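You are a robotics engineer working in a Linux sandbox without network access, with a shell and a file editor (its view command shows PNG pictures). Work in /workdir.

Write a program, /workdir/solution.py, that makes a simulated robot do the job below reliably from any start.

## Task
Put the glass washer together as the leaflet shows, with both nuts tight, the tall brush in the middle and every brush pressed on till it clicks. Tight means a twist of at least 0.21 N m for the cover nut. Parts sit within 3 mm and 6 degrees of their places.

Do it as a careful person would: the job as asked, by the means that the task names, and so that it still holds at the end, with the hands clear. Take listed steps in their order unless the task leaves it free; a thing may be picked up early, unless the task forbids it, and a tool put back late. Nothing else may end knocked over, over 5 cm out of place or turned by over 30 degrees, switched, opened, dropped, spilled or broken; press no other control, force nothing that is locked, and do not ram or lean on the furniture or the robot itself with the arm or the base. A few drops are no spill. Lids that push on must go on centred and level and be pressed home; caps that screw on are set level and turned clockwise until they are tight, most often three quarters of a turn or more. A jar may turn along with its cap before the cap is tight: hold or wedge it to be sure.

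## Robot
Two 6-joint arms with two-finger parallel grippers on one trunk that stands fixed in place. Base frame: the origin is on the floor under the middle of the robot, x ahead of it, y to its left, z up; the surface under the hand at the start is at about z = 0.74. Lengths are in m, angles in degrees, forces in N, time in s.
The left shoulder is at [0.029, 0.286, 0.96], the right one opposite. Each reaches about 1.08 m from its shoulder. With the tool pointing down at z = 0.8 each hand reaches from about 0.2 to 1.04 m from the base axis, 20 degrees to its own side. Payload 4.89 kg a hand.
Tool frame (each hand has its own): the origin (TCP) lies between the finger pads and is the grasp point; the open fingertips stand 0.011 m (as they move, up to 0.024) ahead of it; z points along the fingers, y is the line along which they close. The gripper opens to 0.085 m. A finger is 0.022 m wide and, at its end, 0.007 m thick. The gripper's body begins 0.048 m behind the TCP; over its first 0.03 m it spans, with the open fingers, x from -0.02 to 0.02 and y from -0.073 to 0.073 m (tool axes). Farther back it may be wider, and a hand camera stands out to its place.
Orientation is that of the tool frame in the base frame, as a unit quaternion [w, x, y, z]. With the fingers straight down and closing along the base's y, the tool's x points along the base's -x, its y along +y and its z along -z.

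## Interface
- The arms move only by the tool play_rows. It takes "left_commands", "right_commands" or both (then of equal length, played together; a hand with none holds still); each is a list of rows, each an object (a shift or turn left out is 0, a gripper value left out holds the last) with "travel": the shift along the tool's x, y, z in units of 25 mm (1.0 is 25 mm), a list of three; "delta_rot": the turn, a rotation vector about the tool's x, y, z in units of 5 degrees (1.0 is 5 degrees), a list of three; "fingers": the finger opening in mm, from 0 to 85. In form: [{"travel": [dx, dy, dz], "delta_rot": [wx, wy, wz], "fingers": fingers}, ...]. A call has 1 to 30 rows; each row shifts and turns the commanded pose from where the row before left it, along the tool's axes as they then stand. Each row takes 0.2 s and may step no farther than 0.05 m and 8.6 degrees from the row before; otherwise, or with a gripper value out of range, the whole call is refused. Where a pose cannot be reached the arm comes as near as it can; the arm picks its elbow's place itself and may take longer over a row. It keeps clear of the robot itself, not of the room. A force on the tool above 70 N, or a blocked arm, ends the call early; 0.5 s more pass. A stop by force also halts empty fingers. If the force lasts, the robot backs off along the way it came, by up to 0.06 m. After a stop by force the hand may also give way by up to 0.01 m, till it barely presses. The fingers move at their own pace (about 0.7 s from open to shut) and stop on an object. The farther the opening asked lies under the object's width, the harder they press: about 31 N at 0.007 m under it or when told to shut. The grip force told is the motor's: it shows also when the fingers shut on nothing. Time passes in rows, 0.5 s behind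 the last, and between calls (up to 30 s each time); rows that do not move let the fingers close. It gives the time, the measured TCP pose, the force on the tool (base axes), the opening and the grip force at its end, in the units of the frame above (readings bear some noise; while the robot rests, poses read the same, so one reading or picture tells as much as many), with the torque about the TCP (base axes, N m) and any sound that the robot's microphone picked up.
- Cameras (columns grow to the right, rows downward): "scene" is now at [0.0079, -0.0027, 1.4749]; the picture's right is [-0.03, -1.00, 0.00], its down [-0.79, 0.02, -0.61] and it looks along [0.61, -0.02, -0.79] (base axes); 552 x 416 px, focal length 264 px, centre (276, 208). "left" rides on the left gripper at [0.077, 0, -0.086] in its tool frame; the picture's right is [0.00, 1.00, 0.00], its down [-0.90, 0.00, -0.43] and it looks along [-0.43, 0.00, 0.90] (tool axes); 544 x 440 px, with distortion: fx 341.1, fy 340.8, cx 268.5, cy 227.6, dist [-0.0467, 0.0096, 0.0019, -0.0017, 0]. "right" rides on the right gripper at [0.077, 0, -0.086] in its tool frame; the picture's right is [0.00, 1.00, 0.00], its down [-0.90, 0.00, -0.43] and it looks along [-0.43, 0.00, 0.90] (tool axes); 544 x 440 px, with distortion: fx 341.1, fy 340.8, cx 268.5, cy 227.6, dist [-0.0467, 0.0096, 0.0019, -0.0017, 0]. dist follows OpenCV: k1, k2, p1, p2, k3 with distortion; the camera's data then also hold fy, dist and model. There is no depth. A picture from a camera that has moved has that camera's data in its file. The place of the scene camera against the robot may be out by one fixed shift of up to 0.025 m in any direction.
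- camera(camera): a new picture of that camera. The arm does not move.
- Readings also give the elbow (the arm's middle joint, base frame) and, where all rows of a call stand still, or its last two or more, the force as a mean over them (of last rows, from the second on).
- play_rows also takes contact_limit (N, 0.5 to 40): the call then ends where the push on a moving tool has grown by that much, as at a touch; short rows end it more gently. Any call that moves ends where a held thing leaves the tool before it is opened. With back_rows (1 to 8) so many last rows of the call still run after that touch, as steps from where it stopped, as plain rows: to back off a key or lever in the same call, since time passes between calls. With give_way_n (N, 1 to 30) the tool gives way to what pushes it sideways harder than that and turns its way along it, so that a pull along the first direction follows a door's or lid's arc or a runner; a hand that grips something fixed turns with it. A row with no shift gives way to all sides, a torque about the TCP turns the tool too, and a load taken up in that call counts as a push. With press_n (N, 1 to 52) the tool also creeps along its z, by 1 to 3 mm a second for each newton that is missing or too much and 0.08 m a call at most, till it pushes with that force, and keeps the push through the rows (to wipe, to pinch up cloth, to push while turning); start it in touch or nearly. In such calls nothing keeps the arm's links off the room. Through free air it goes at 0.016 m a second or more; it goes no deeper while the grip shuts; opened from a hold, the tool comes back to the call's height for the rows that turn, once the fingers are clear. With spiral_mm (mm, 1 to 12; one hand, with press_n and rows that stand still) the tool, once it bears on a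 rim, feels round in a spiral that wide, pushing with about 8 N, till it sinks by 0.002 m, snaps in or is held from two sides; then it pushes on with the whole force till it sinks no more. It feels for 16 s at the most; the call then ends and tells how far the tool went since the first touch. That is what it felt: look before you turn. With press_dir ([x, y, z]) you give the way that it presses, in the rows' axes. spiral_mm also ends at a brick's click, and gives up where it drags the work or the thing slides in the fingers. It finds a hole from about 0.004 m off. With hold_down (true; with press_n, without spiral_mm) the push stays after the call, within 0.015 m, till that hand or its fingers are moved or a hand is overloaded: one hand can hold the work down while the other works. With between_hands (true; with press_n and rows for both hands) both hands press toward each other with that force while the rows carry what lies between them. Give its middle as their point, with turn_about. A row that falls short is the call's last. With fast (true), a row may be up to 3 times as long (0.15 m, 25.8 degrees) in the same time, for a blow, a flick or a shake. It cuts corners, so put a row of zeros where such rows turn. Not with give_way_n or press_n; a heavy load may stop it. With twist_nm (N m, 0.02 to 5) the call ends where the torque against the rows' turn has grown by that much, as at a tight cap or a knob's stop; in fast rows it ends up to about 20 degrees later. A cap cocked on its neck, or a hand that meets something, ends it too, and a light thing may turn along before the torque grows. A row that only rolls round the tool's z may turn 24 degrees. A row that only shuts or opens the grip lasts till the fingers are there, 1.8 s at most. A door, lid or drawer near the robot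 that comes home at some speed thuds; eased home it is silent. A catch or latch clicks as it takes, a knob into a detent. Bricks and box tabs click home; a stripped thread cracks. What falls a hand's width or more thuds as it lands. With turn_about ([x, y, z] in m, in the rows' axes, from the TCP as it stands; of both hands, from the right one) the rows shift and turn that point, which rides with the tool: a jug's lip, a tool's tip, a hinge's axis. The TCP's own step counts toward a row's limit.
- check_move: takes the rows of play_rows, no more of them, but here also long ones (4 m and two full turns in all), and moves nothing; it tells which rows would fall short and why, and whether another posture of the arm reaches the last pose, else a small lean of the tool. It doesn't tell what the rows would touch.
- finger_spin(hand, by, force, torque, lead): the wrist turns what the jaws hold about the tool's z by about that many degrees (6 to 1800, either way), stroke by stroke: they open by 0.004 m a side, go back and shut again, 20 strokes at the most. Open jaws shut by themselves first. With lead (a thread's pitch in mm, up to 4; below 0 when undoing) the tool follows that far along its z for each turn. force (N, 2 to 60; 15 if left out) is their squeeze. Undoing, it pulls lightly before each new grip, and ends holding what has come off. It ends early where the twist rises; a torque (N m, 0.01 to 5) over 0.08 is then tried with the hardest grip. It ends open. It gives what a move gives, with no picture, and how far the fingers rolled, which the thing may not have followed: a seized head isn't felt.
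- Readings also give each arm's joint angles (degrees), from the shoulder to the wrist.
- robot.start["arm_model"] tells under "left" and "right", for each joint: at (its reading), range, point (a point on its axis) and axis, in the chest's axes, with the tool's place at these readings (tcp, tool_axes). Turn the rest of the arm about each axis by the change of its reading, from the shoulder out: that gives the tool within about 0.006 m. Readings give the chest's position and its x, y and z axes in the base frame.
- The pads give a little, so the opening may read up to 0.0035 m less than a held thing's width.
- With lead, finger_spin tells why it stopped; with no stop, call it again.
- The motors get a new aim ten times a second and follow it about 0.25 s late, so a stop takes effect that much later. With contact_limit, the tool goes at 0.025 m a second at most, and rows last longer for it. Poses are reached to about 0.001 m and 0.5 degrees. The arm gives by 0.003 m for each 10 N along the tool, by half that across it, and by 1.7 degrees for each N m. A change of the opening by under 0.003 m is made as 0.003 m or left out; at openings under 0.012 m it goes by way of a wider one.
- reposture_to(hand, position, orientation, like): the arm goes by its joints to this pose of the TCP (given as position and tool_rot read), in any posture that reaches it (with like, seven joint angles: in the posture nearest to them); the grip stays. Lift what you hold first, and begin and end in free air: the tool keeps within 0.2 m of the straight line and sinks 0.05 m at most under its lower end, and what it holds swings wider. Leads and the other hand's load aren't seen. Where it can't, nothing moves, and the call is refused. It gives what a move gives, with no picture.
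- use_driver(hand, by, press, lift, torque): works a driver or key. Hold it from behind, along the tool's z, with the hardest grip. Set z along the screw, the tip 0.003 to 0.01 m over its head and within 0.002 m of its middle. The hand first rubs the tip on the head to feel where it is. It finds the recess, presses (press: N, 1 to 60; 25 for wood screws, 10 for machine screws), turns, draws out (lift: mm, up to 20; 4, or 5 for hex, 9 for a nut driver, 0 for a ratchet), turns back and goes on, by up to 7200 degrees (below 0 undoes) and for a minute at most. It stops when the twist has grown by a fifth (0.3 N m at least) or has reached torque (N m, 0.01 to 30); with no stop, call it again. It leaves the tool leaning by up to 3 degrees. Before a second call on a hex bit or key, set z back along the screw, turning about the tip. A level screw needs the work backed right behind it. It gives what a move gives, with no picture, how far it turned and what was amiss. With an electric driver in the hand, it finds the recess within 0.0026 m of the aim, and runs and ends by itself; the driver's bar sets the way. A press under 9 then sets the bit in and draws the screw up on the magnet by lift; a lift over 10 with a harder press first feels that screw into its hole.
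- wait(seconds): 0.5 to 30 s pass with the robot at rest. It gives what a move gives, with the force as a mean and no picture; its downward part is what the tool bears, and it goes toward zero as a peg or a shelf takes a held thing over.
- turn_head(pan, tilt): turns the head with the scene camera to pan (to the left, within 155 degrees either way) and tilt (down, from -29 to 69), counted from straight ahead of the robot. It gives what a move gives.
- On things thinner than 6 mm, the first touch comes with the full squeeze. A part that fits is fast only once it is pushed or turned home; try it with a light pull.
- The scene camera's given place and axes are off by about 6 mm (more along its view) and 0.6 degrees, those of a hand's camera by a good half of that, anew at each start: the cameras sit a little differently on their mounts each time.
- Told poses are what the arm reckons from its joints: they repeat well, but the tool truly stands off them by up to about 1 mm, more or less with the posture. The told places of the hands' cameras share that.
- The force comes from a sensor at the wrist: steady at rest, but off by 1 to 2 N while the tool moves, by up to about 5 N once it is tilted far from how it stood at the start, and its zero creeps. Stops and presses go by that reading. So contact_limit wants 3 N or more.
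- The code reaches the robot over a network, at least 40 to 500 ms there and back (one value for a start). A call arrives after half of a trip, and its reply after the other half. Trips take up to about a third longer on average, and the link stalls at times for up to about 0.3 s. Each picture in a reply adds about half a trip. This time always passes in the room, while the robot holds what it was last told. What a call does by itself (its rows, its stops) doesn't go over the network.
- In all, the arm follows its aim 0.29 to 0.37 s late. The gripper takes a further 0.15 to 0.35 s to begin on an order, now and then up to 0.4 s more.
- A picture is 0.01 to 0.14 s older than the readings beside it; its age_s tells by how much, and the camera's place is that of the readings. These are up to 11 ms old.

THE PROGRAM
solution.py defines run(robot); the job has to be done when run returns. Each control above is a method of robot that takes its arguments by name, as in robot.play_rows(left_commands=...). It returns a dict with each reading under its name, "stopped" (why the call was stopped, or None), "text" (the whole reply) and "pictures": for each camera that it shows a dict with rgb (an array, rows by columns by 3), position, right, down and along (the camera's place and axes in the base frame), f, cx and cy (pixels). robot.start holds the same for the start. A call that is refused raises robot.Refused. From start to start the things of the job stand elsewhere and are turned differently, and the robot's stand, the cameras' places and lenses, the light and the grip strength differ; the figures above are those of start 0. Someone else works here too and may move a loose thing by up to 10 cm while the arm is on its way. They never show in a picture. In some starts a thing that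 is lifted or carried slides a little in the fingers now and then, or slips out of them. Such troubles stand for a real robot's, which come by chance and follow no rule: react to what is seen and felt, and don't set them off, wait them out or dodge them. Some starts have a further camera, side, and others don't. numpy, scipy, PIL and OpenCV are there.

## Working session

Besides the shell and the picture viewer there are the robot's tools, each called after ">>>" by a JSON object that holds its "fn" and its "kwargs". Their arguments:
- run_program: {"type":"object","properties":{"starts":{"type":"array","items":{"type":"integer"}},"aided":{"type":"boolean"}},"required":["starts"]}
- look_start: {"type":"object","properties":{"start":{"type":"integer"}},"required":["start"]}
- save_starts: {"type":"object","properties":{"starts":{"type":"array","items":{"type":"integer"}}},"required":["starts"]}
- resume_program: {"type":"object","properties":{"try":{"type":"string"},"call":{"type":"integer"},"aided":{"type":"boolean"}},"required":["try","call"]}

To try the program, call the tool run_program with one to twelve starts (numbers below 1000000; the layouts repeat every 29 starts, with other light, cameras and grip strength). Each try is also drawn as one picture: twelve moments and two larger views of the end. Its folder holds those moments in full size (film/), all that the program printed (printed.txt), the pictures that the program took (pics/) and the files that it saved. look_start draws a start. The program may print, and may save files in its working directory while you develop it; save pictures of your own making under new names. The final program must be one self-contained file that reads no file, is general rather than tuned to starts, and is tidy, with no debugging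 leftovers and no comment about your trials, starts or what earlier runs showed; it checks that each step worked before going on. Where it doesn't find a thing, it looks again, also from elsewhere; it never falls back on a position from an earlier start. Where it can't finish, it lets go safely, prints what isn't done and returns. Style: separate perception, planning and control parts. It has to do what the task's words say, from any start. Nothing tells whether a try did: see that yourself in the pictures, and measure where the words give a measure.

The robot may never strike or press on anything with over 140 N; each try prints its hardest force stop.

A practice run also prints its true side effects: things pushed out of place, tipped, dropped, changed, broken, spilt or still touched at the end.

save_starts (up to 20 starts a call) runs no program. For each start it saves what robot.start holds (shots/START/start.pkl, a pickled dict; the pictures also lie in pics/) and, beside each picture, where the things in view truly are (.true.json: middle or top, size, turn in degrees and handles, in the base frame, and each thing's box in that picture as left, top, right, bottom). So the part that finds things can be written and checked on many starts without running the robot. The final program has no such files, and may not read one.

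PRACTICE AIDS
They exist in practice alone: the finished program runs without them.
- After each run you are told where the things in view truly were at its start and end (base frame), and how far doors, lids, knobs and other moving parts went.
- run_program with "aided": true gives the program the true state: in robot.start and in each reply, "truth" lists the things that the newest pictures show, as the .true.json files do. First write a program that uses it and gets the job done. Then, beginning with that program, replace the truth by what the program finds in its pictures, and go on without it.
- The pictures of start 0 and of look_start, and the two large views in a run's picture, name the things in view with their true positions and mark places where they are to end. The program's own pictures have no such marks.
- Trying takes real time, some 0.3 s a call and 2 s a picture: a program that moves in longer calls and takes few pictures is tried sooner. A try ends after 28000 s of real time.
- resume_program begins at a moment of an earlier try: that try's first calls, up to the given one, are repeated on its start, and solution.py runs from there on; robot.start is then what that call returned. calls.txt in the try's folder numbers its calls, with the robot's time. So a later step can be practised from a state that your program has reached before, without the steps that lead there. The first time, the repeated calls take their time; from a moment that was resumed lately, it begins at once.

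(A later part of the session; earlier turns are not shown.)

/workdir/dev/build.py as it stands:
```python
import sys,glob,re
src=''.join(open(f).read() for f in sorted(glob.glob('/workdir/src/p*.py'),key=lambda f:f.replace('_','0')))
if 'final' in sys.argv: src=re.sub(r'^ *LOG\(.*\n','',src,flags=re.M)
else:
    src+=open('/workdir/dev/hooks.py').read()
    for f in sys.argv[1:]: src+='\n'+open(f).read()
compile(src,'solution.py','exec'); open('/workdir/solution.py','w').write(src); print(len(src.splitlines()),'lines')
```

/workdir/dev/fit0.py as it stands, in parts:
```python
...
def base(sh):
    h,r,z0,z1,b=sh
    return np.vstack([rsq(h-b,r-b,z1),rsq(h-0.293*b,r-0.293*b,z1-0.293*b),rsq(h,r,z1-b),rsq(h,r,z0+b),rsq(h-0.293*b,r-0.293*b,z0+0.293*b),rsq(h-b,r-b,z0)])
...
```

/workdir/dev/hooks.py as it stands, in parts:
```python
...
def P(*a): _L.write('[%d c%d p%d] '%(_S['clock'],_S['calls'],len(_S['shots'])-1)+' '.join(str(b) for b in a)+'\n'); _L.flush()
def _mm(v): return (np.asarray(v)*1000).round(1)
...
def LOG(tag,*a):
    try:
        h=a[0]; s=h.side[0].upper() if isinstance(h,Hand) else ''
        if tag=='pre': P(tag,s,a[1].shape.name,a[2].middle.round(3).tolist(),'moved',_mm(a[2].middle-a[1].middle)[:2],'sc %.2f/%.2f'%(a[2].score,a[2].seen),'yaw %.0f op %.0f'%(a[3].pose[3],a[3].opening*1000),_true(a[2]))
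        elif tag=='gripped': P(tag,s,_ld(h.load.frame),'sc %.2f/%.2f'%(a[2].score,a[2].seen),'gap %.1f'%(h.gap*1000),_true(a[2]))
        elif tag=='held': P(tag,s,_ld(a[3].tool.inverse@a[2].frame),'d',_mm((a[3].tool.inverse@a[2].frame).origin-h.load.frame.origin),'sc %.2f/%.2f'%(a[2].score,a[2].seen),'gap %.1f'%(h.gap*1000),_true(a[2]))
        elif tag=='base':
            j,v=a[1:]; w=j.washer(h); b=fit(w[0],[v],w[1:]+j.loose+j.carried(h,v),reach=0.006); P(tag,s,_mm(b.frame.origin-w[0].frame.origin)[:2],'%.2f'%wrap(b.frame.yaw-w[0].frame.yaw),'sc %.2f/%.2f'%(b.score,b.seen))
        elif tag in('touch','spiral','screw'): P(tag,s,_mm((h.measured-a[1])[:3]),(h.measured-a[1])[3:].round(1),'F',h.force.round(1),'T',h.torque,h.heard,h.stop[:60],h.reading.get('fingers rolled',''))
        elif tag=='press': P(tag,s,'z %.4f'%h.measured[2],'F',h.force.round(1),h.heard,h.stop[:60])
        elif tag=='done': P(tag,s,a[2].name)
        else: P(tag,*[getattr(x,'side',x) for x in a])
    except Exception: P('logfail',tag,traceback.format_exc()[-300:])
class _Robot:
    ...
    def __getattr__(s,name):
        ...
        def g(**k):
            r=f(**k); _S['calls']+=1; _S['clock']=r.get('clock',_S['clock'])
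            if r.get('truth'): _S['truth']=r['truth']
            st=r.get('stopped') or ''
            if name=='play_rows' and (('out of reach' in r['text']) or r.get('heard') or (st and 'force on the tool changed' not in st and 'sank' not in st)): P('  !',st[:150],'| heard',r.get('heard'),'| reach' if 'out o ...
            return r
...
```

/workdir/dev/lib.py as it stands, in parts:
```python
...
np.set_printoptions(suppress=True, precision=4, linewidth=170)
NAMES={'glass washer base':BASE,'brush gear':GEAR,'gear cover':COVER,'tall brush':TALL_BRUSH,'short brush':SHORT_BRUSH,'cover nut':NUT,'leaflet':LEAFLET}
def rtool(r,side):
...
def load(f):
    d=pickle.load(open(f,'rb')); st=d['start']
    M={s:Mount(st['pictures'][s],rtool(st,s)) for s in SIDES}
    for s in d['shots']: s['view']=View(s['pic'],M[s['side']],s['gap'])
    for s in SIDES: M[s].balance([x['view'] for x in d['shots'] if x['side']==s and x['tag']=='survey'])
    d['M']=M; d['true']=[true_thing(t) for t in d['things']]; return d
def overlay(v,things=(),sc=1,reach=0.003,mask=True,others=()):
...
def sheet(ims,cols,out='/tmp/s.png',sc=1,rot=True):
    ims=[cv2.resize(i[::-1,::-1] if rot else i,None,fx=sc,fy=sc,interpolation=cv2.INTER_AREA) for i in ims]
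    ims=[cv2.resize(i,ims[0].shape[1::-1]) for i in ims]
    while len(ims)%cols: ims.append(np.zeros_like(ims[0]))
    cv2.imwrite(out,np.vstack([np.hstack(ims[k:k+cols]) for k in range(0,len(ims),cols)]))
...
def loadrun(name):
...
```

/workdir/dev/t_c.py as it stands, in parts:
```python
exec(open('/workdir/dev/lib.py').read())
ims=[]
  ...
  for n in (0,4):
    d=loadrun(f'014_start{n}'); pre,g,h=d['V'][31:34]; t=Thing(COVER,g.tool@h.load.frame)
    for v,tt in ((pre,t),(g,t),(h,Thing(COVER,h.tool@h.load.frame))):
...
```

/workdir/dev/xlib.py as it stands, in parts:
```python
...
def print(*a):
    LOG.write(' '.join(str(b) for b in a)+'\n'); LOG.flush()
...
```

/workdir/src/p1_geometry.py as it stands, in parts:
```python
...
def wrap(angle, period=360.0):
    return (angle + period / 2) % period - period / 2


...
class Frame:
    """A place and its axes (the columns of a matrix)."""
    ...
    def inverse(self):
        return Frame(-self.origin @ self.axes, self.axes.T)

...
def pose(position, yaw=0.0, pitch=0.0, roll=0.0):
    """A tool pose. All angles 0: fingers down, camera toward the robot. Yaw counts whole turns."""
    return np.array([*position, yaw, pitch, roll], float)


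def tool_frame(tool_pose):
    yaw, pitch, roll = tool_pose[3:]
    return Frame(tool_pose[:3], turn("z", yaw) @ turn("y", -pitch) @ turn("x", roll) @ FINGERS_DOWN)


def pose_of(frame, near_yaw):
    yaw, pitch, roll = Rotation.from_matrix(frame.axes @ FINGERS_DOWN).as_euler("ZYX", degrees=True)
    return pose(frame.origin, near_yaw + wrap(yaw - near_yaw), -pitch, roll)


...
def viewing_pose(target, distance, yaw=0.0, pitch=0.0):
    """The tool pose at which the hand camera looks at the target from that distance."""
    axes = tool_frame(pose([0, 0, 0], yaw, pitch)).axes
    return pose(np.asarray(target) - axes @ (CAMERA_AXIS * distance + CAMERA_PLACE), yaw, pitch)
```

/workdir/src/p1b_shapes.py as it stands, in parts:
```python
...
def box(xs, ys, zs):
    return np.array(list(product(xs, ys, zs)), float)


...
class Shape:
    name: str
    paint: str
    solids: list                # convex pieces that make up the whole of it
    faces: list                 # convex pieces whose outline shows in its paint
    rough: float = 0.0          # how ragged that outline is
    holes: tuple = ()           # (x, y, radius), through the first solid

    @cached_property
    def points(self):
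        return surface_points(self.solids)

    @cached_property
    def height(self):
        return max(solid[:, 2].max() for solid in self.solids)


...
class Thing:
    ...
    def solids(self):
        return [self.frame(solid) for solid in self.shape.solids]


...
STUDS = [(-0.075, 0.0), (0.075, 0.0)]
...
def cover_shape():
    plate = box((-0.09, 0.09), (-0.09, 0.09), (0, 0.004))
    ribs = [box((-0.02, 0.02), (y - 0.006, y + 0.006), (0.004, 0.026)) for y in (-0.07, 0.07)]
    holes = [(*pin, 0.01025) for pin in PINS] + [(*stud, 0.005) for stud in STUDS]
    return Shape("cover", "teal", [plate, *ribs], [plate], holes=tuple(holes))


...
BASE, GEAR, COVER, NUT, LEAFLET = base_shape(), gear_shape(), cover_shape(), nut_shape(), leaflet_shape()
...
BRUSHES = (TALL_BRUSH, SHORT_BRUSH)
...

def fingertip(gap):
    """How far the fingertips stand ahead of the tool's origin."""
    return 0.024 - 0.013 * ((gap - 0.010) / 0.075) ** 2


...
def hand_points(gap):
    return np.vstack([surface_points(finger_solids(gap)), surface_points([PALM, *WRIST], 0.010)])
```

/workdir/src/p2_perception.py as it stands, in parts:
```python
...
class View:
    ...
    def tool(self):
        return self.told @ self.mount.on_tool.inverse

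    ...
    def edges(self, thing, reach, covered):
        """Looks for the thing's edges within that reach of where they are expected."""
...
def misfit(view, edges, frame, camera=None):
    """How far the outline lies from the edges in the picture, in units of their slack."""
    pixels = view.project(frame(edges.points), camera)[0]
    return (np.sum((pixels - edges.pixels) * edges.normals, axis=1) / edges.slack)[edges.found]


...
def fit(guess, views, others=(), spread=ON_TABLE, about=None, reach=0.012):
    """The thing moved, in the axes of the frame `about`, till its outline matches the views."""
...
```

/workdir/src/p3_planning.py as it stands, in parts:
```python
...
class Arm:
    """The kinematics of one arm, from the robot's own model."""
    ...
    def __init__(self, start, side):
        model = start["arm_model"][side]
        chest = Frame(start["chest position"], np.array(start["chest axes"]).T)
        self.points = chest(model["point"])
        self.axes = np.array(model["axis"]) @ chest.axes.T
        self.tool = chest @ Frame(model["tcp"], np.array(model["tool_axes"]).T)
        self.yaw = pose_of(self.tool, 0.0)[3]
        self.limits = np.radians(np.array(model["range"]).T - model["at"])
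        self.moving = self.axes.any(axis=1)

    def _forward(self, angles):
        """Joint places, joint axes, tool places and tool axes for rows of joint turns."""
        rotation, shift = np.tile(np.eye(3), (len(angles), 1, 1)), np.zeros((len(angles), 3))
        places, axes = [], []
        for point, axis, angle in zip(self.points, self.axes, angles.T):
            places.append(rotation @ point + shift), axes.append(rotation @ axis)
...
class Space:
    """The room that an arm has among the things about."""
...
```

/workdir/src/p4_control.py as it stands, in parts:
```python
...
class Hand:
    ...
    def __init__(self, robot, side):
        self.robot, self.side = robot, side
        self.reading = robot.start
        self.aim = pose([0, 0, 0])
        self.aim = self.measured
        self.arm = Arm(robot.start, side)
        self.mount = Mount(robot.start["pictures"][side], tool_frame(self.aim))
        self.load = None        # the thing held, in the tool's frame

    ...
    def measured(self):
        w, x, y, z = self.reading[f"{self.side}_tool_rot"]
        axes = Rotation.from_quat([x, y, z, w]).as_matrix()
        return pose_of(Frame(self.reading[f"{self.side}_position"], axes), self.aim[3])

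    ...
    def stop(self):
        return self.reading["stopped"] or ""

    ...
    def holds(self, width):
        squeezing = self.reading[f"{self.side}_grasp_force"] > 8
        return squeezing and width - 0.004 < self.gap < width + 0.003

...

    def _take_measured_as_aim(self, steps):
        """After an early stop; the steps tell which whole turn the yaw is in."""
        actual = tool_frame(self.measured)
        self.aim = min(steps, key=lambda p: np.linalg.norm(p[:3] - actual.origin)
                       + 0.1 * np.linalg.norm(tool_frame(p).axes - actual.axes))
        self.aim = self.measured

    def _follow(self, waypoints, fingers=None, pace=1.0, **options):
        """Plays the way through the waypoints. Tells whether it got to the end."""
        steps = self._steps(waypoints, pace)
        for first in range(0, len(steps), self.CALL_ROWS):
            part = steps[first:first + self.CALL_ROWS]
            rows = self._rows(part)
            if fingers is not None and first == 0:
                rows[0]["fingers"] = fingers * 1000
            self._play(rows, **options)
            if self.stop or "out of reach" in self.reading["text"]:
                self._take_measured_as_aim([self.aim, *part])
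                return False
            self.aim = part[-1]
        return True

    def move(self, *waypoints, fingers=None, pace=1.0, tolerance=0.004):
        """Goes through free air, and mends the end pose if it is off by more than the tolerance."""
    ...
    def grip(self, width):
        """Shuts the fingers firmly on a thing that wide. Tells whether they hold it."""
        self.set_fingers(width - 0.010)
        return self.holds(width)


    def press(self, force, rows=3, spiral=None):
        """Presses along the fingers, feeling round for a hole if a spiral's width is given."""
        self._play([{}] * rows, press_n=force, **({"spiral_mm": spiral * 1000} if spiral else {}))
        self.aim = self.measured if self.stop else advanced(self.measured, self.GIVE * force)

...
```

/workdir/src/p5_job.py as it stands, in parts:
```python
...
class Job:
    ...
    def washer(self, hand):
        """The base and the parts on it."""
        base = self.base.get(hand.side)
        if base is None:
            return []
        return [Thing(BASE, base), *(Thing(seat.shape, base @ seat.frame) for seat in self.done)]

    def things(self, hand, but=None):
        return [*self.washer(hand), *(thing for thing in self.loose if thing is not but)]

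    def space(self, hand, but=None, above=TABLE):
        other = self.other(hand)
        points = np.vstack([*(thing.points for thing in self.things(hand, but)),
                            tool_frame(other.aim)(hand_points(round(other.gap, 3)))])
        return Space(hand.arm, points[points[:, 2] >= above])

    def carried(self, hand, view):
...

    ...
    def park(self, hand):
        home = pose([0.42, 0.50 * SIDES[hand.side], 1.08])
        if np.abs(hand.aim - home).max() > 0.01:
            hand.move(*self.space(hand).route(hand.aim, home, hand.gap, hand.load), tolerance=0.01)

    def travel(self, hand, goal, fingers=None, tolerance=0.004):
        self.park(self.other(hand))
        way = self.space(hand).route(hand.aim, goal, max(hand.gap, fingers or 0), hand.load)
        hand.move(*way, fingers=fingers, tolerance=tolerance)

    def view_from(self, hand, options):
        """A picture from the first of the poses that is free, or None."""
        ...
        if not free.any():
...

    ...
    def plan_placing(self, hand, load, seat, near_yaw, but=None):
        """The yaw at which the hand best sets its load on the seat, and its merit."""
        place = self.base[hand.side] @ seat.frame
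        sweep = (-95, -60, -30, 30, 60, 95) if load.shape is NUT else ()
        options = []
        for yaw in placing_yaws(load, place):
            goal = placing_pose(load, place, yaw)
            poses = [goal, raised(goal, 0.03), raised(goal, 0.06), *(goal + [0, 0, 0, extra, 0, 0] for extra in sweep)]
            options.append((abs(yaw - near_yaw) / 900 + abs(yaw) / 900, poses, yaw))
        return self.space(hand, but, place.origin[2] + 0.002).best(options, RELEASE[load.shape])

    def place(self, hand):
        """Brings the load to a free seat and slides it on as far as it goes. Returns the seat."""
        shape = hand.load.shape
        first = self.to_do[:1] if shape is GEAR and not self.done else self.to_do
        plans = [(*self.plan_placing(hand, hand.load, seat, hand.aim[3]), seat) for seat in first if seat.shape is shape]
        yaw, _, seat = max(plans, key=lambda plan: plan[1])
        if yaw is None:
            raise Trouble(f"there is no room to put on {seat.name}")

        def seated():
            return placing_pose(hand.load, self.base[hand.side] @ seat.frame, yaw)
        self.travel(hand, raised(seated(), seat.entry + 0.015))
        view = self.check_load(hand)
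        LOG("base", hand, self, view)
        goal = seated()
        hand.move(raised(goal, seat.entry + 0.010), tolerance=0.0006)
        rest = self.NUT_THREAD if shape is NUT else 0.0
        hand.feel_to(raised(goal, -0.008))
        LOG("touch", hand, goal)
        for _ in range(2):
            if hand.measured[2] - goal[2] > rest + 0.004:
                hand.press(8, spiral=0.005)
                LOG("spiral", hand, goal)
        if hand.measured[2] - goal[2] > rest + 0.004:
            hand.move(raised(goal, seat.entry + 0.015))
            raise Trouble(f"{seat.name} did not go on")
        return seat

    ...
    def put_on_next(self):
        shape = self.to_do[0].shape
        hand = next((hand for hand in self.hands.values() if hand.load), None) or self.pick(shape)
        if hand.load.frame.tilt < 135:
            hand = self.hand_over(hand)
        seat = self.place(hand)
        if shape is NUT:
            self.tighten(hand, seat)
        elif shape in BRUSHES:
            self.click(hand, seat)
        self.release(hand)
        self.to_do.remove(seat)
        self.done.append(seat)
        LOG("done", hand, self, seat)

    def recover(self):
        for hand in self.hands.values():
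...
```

```bash
cd /workdir && cat > dev/t_c2.py <<'E'
exec(open('/workdir/dev/lib.py').read())
from scipy.optimize import least_squares
def mk(hw,z,r,rs,p):
    top=box((-hw,hw),(-hw,hw),[z]); pins=[(0,0),*product((-p,p),repeat=2)]
    return Shape('cover','teal',[box((-hw,hw),(-hw,hw),[0,z]),*COVER.solids[1:]],[top],holes=tuple([(*q,r) for q in pins]+[(*q,rs) for q in STUDS]))
ims=[]
for n in (0,4):
    d=loadrun(f'014_start{n}'); pre,g,h=d['V'][31:34]; t=Thing(COVER,g.tool@h.load.frame)
    print([ (q['centre'],q['size'],q['yaw']) for q in pre.truth if q['name']=='gear cover'])
    for hw in (0.09,0.0905):
      for z in (0.004,0.0045,0.005,0.0055):
        out=[]
        for r in (0.01,0.01025,0.0105):
            sh=mk(hw,z,r,0.005,0.0496); 
            a=fit(Thing(sh,t.frame),[pre]); b=fit(Thing(sh,t.frame),[g])
            rms=[np.sqrt(np.mean(np.minimum(misfit(v,v.edges(x,0.002,v.hidden),x.frame)**2,16))) for v,x in((pre,a),(g,b))]
            out.append('%.2f %.2f d=%s'%(*rms,((a.frame.origin-b.frame.origin)*1000).round(1)[:2]))
        print(hw,z,out)
    sh=mk(0.09,0.005,0.01025,0.005,0.0496)
    ims+= [overlay(v,[fit(Thing(sh,t.frame),[v])],sc=2,mask=False) for v in (pre,g)]
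sheet(ims[2:],2,sc=0.9)
E
python dev/t_c2.py
```

```text
[([0.476, 0.398, 0.753], [0.18, 0.18, 0.026], 172.0)]
0.09 0.004 ['1.55 2.22 d=[ 0.4 -1.1]', '1.53 2.21 d=[ 0.4 -1.1]', '1.70 2.31 d=[ 0.4 -1. ]']
0.09 0.0045 ['1.05 1.46 d=[ 0.4 -1. ]', '1.04 1.34 d=[ 0.4 -0.9]', '1.26 1.75 d=[ 0.4 -0.9]']
0.09 0.005 ['0.65 0.77 d=[ 0.4 -0.9]', '0.66 0.60 d=[ 0.4 -0.9]', '0.96 1.27 d=[ 0.4 -0.8]']
0.09 0.0055 ['0.91 1.30 d=[ 0.3 -0.8]', '0.94 1.19 d=[ 0.3 -0.8]', '1.18 1.71 d=[ 0.4 -0.8]']
0.0905 0.004 ['0.85 1.61 d=[ 0.4 -0.9]', '0.80 1.47 d=[ 0.4 -0.9]', '1.01 1.65 d=[ 0.4 -0.9]']
0.0905 0.0045 ['1.03 1.37 d=[ 0.3 -0.8]', '1.00 1.14 d=[ 0.3 -0.8]', '1.20 1.51 d=[ 0.3 -0.8]']
0.0905 0.005 ['1.17 1.75 d=[ 0.1 -0.7]', '1.17 1.70 d=[ 0.2 -0.6]', '1.38 1.86 d=[ 0.3 -0.7]']
0.0905 0.0055 ['1.50 2.40 d=[-0.  -0.5]', '1.52 2.43 d=[ 0.  -0.4]', '1.70 2.38 d=[ 0.2 -0.6]']
[([0.554, 0.156, 0.753], [0.18, 0.18, 0.026], -9.0)]
0.09 0.004 ['1.82 2.64 d=[ 0.4 -0.4]', '1.80 2.62 d=[ 0.3 -0.4]', '1.95 2.69 d=[ 0.3 -0.3]']
0.09 0.0045 ['1.29 2.01 d=[ 0.3 -0.2]', '1.34 1.92 d=[ 0.4 -0.2]', '1.52 2.13 d=[ 0.4 -0.1]']
0.09 0.005 ['0.96 1.24 d=[ 0.3 -0.1]', '1.01 1.06 d=[ 0.3 -0.1]', '1.22 1.53 d=[ 0.4 -0. ]']
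0.09 0.0055 ['1.07 0.91 d=[ 0.3 -0.1]', '1.19 0.69 d=[ 0.3 -0.1]', '1.44 1.31 d=[ 0.3 -0.1]']
0.0905 0.004 ['1.16 2.15 d=[ 0.4 -0.2]', '1.17 2.02 d=[ 0.4 -0.1]', '1.37 2.11 d=[ 0.4 -0.1]']
0.0905 0.0045 ['1.32 1.71 d=[ 0.3 -0.2]', '1.37 1.54 d=[ 0.3 -0.1]', '1.54 1.77 d=[ 0.4 -0.1]']
0.0905 0.005 ['1.44 1.62 d=[ 0.2 -0.4]', '1.46 1.35 d=[ 0.3 -0.3]', '1.61 1.67 d=[ 0.4 -0.3]']
0.0905 0.0055 ['1.70 2.00 d=[ 0.1 -0.4]', '1.70 1.87 d=[ 0.2 -0.3]', '1.85 2.04 d=[ 0.5 -0.4]']
```

View /tmp/s.png

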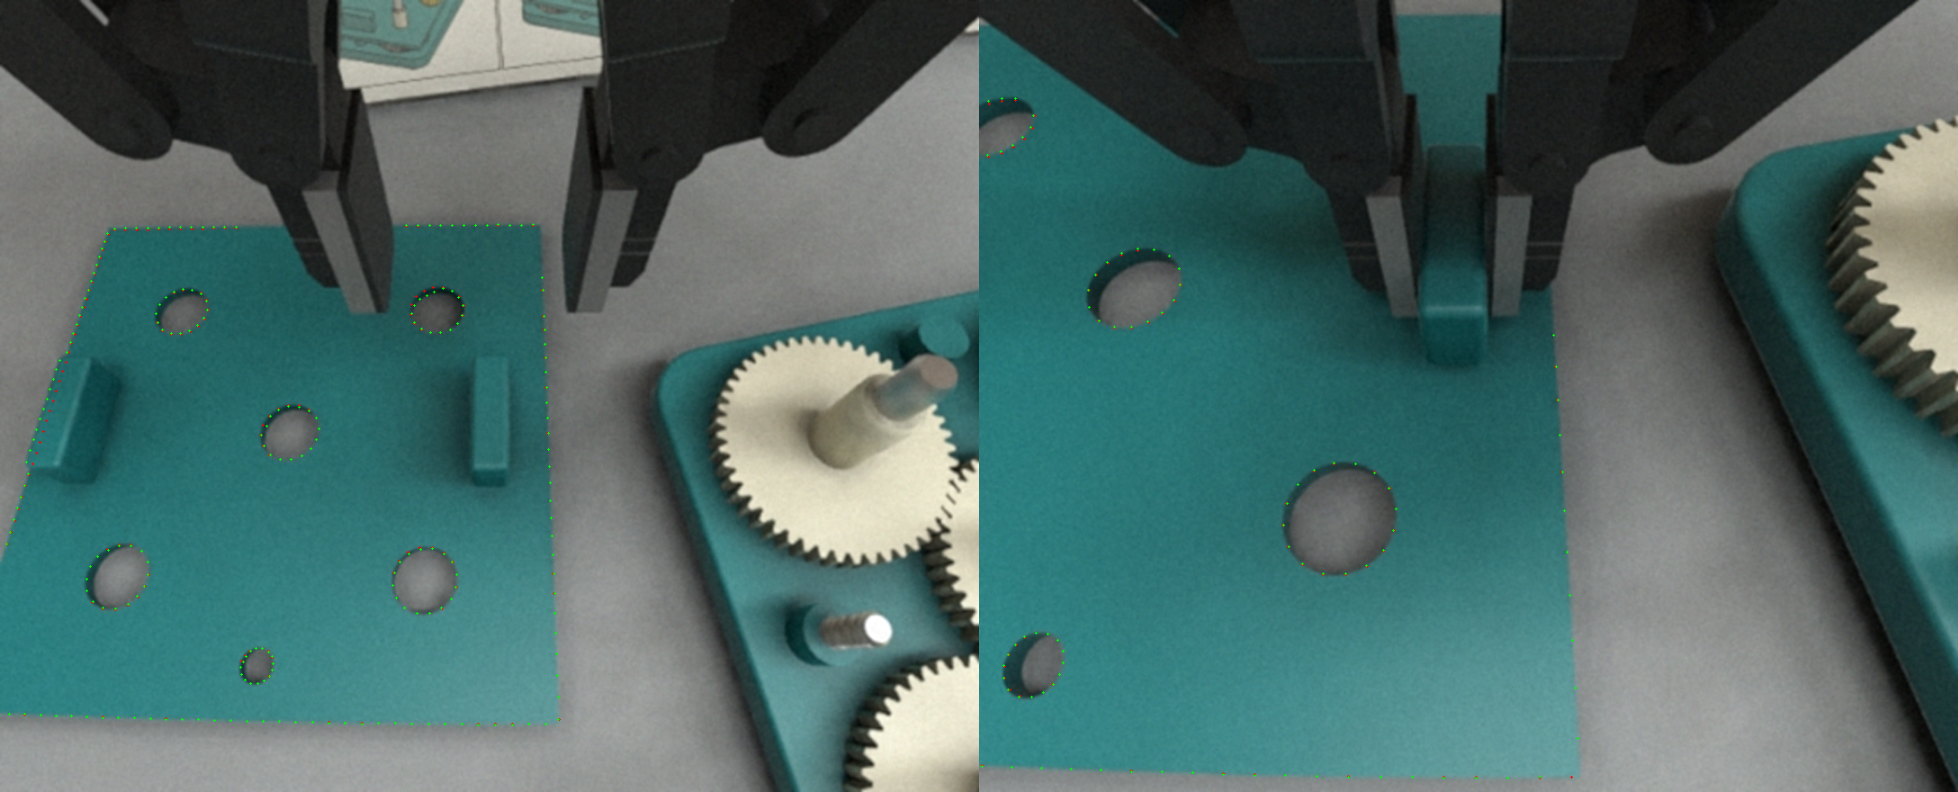

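```bash
cd /workdir && python - <<'E'
def sub(f,a,b,n=1):
    s=open(f).read(); assert s.count(a)>=1,(f,a); open(f,'w').write(s.replace(a,b) if n==0 else s.replace(a,b,n))
f='src/p1b_shapes.py'
sub(f,"plate = box((-0.09, 0.09), (-0.09, 0.09), (0, 0.004))","plate = box((-0.09, 0.09), (-0.09, 0.09), (0, 0.005))")
sub(f,"(y - 0.006, y + 0.006), (0.004, 0.026))","(y - 0.006, y + 0.006), (0.005, 0.026))")
sub(f,"# (x, y, radius), through the first solid","# (x, y, radius), in the top of the first face")
sub(f,"def fingertip(gap):",'''COVERED_BASE = Shape("base", "teal", BASE.solids, [BASE.faces[0], COVER.faces[0] + [0, 0, 0.032]])


def fingertip(gap):''')
f='src/p3_planning.py'
sub(f,'''        self.moving = self.axes.any(axis=1)
''','''        self.moving = self.axes.any(axis=1)
        self.readings = np.array(model["at"])

    def rough_yaw(self, readings):
        """The tool's yaw at these joint readings, good enough to count its whole turns."""
        return self.yaw + self.axes[[0, -1], 2] @ (readings - self.readings)[[0, -1]]
''')
f='src/p4_control.py'
sub(f,'''        self.aim = pose([0, 0, 0])
        self.aim = self.measured
        self.arm = Arm(robot.start, side)
''','''        self.arm = Arm(robot.start, side)
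        self.aim = self.measured
''')
sub(f,'''        return pose_of(Frame(self.reading[f"{self.side}_position"], axes), self.aim[3])''',
'''        near_yaw = self.arm.rough_yaw(self.reading[f"{self.side}_joint angles"])
        return pose_of(Frame(self.reading[f"{self.side}_position"], axes), near_yaw)''')
s=open(f).read(); a=s.index("    def _take_measured_as_aim"); b=s.index("    def _follow"); open(f,'w').write(s[:a]+s[b:])
sub(f,"self._take_measured_as_aim([self.aim, *part])","self.aim = self.measured")
sub(f,"        return self.holds(width)\n\n\n","        return self.holds(width)\n\n")
f='src/p5_job.py'
sub(f,'''        other = self.other(hand)
        points = np.vstack([*(thing.points for thing in self.things(hand, but)),
                            tool_frame(other.aim)(hand_points(round(other.gap, 3)))])
        return Space(hand.arm, points[points[:, 2] >= above])
''','''        points = np.vstack([np.zeros((0, 3)), *(thing.points for thing in self.things(hand, but))])
        return Space(hand.arm, points[points[:, 2] >= above])

    def route(self, hand, goal, gap):
        other = self.other(hand)
        body = np.vstack([hand_points(round(other.gap, 3)), *([other.load.points] if other.load else [])])
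        points = np.vstack([tool_frame(other.aim)(body), *(thing.points for thing in self.things(hand))])
        return Space(hand.arm, points).route(hand.aim, goal, gap, hand.load)
''')
sub(f,"hand.move(*self.space(hand).route(hand.aim, home, hand.gap, hand.load), tolerance=0.01)","hand.move(*self.route(hand, home, hand.gap), tolerance=0.01)")
sub(f,'''        way = self.space(hand).route(hand.aim, goal, max(hand.gap, fingers or 0), hand.load)
        hand.move(*way, fingers=fingers, tolerance=tolerance)''','''        hand.move(*self.route(hand, goal, max(hand.gap, fingers or 0)), fingers=fingers, tolerance=tolerance)''')
sub(f,"sweep = (-95, -60, -30, 30, 60, 95) if load.shape is NUT else ()","sweep = (15, -45, -90, -135, -185) if load.shape is NUT else ()")
sub(f,'''        for _ in range(2):
            if hand.measured[2] - goal[2] > rest + 0.004:
                hand.press(8, spiral=0.005)
                LOG("spiral", hand, goal)
''','''        for spiral in (None, 0.005, 0.005):
            if hand.measured[2] - goal[2] > rest + 0.004:
                hand.press(8, spiral=spiral)
                LOG("spiral" if spiral else "push", hand, goal)
''')
sub(f,'''        self.done.append(seat)
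''','''        self.done.append(seat)
        view = self.view_from(hand, [viewing_pose(self.base[hand.side]([0, 0, 0.03]), distance, hand.aim[3]) for distance in (0.26, 0.30, 0.34, 0.38)])
        LOG("after", hand, self, view, seat)
''')
f='dev/hooks.py'
sub(f,"elif tag in('touch','spiral','screw'):","""elif tag=='after':
            j,v,seat=a[1:]; w=j.washer(h); cov=any(x.shape is COVER for x in j.done); b=fit(Thing(COVERED_BASE if cov else BASE,w[0].frame),[v],[x for x in w[1:] if x.shape is not COVER]+j.loose,reach=0.006)
            q=fit(w[-1],[v],[x for x in w[1:-1] if x.shape in BRUSHES],reach=0.005)
            P(tag,s,_mm(b.frame.origin-w[0].frame.origin)[:2],'%.2f'%wrap(b.frame.yaw-w[0].frame.yaw),'sc %.2f/%.2f'%(b.score,b.seen),'part',_mm(q.frame.origin-w[-1].frame.origin)[:2],'sc %.2f/%.2f'%(q.score,q.seen))
            if b.score>0.7 and b.seen>0.3:
                for k in j.base: j.base[k]=b.frame@w[0].frame.inverse@j.base[k]
        elif tag in('touch','spiral','screw','push'):""")
sub(f,"j,v=a[1:]; w=j.washer(h); b=fit(w[0],[v],w[1:]+j.loose+j.carried(h,v),reach=0.006)","j,v=a[1:]; w=j.washer(h); cov=any(x.shape is COVER for x in j.done); b=fit(Thing(COVERED_BASE if cov else BASE,w[0].frame),[v],[x for x in w[1:] if x.shape is not COVER]+j.loose+j.carried(h,v),reach=0.006)")
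sub(f,"h.heard,h.stop[:60],h.reading.get('fingers rolled',''))","h.heard,h.stop.split('): ')[-1][:40],h.reading.get('fingers rolled',''),h.reading.get('strokes',''))")
sub(f,"st[:150]","st[:300]")
E
python dev/build.py && python dev/t_plan.py 2>&1 | tail -5
```

```text
1391 lines
24 6s cover:l(0.61,0.27) y85 r30>88.0 r10 | nut:l(0.62,0.10) y0 r21>0 r4 | nut:l(0.68,0.03) y0 r30>0 r4 | tall brush:r(0.56,-0.13) y36 r12>0 r30
25 5s cover:l(0.62,0.28) y-87 r30>-90.0 r10 | nut:r(0.50,-0.14) y0 r15>45 r4 | nut:r(0.69,-0.00) y0 r30>60 r4
26 4s cover:l(0.77,0.21) y-85 r30>-13.0 r10 | nut:l(0.77,0.06) y0 r30>0 r4 | nut:l(0.85,0.01) y0 r30>0 r4
27 6s cover:l(0.57,0.28) y-87 r30>87.0 r10 | nut:r(0.55,-0.11) y-60 r21>45 r4 | nut:r(0.48,-0.07) y60 r17>60 r4
28 5s none | none | cover:l(0.52,0.15) y0 r30>-86.0 r10 | nut:r(0.32,-0.36) y0 r30>30 r4 | nut:r(0.67,-0.21) y0 r30>45 r4 | none
```

```bash
cd /workdir && cat dev/t_plan.py && python - <<'E'
import pickle
L=pickle.load(open('/workdir/dev/layouts.pkl','rb'))
x=L[28]
for t in (x if isinstance(x,list) else x['things']): print(t['name'],t['centre'],t['yaw'])
E
```

```text
exec(open('/workdir/dev/lib.py').read())
L=pickle.load(open('dev/layouts.pkl','rb'))
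class R: pass
for k in ([int(a) for a in sys.argv[1:]] or range(29)):
    r=R(); r.start=pickle.load(open(f'shots/{k}/start.pkl','rb')); j=Job(r)
    T=[true_thing(t) for t in L[k]]; B=[t for t in T if t.shape is BASE][0]
    j.loose=[t for t in T if t is not B]; j.base={s:B.frame for s in SIDES}
    for s,h in j.hands.items(): h.aim=pose([0.42,0.5*SIDES[s],1.08])
    out=[]; t0=time.time()
    while j.to_do:
        sh=j.to_do[0].shape
        if not any(t.shape is sh for t in j.loose): out.append('none'); j.done.append(j.to_do.pop(0)); continue
        try: t,h,g=j.choose(sh)
        except Trouble as e: out.append('FAIL '+sh.name); j.loose.remove([t for t in j.loose if t.shape is sh][0]); j.done.append(j.to_do.pop(0)); continue
        room=j.space(h,t).room(g.way,g.opening).min(); load=Thing(sh,tool_frame(g.pose).inverse@t.frame); j.loose.remove(t); tag=h.side[0]
        if lies(t):
            a,b=handover_poses(h.side,load,[0.5,0,1.08]); o=j.other(h)
            if not (h.arm.solve(np.array([a,advanced(a,-0.08)]))[0].all() and o.arm.solve(np.array([b,advanced(b,-0.09)]))[0].all()): tag+='HANDOVER'
            h=o; load=Thing(sh,Frame([0,0,AXIAL_GRIPS[sh][0]],turn('y',180)))
        first=j.to_do[:1] if not j.done else j.to_do
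        yaw,m,seat=max([(*j.plan_placing(h,load,s,0),s) for s in first if s.shape is sh],key=lambda p:p[1])
        r2=j.space(h).room([placing_pose(load,B.frame@seat.frame,yaw)],RELEASE[sh])[0] if yaw is not None else -1
        if min(room,r2)<0.012 or len(tag)>1 or t.middle[1]*(1 if tag[0]=='l' else -1)<-0.05: out.append('%s:%s(%.2f,%.2f) y%.0f r%.0f>%s r%.0f'%(sh.name,tag,*t.middle[:2],g.pose[3],room*1000,yaw,r2*1000))
        j.to_do.remove(seat); j.done.append(seat)
    print(k,'%.0fs'%(time.time()-t0),' | '.join(out),flush=True)
glass washer base [0.447, -0.1, 0.767] -86.0
brush gear [0.645, -0.029, 0.769] 93.0
brush gear [0.667, -0.304, 0.769] 101.0
brush gear [0.412, -0.261, 0.769] 85.0
gear cover [0.517, 0.148, 0.753] 0.0
tall brush [0.336, -0.566, 0.766] -108.0
short brush [0.498, -0.514, 0.766] -137.0
short brush [0.484, -0.385, 0.766] 20.0
short brush [0.635, 0.333, 0.766] -149.0
cover nut [0.319, -0.365, 0.749] 19.0
cover nut [0.667, -0.209, 0.749] 78.0
leaflet [0.817, 0.015, 0.873] -91.0
```

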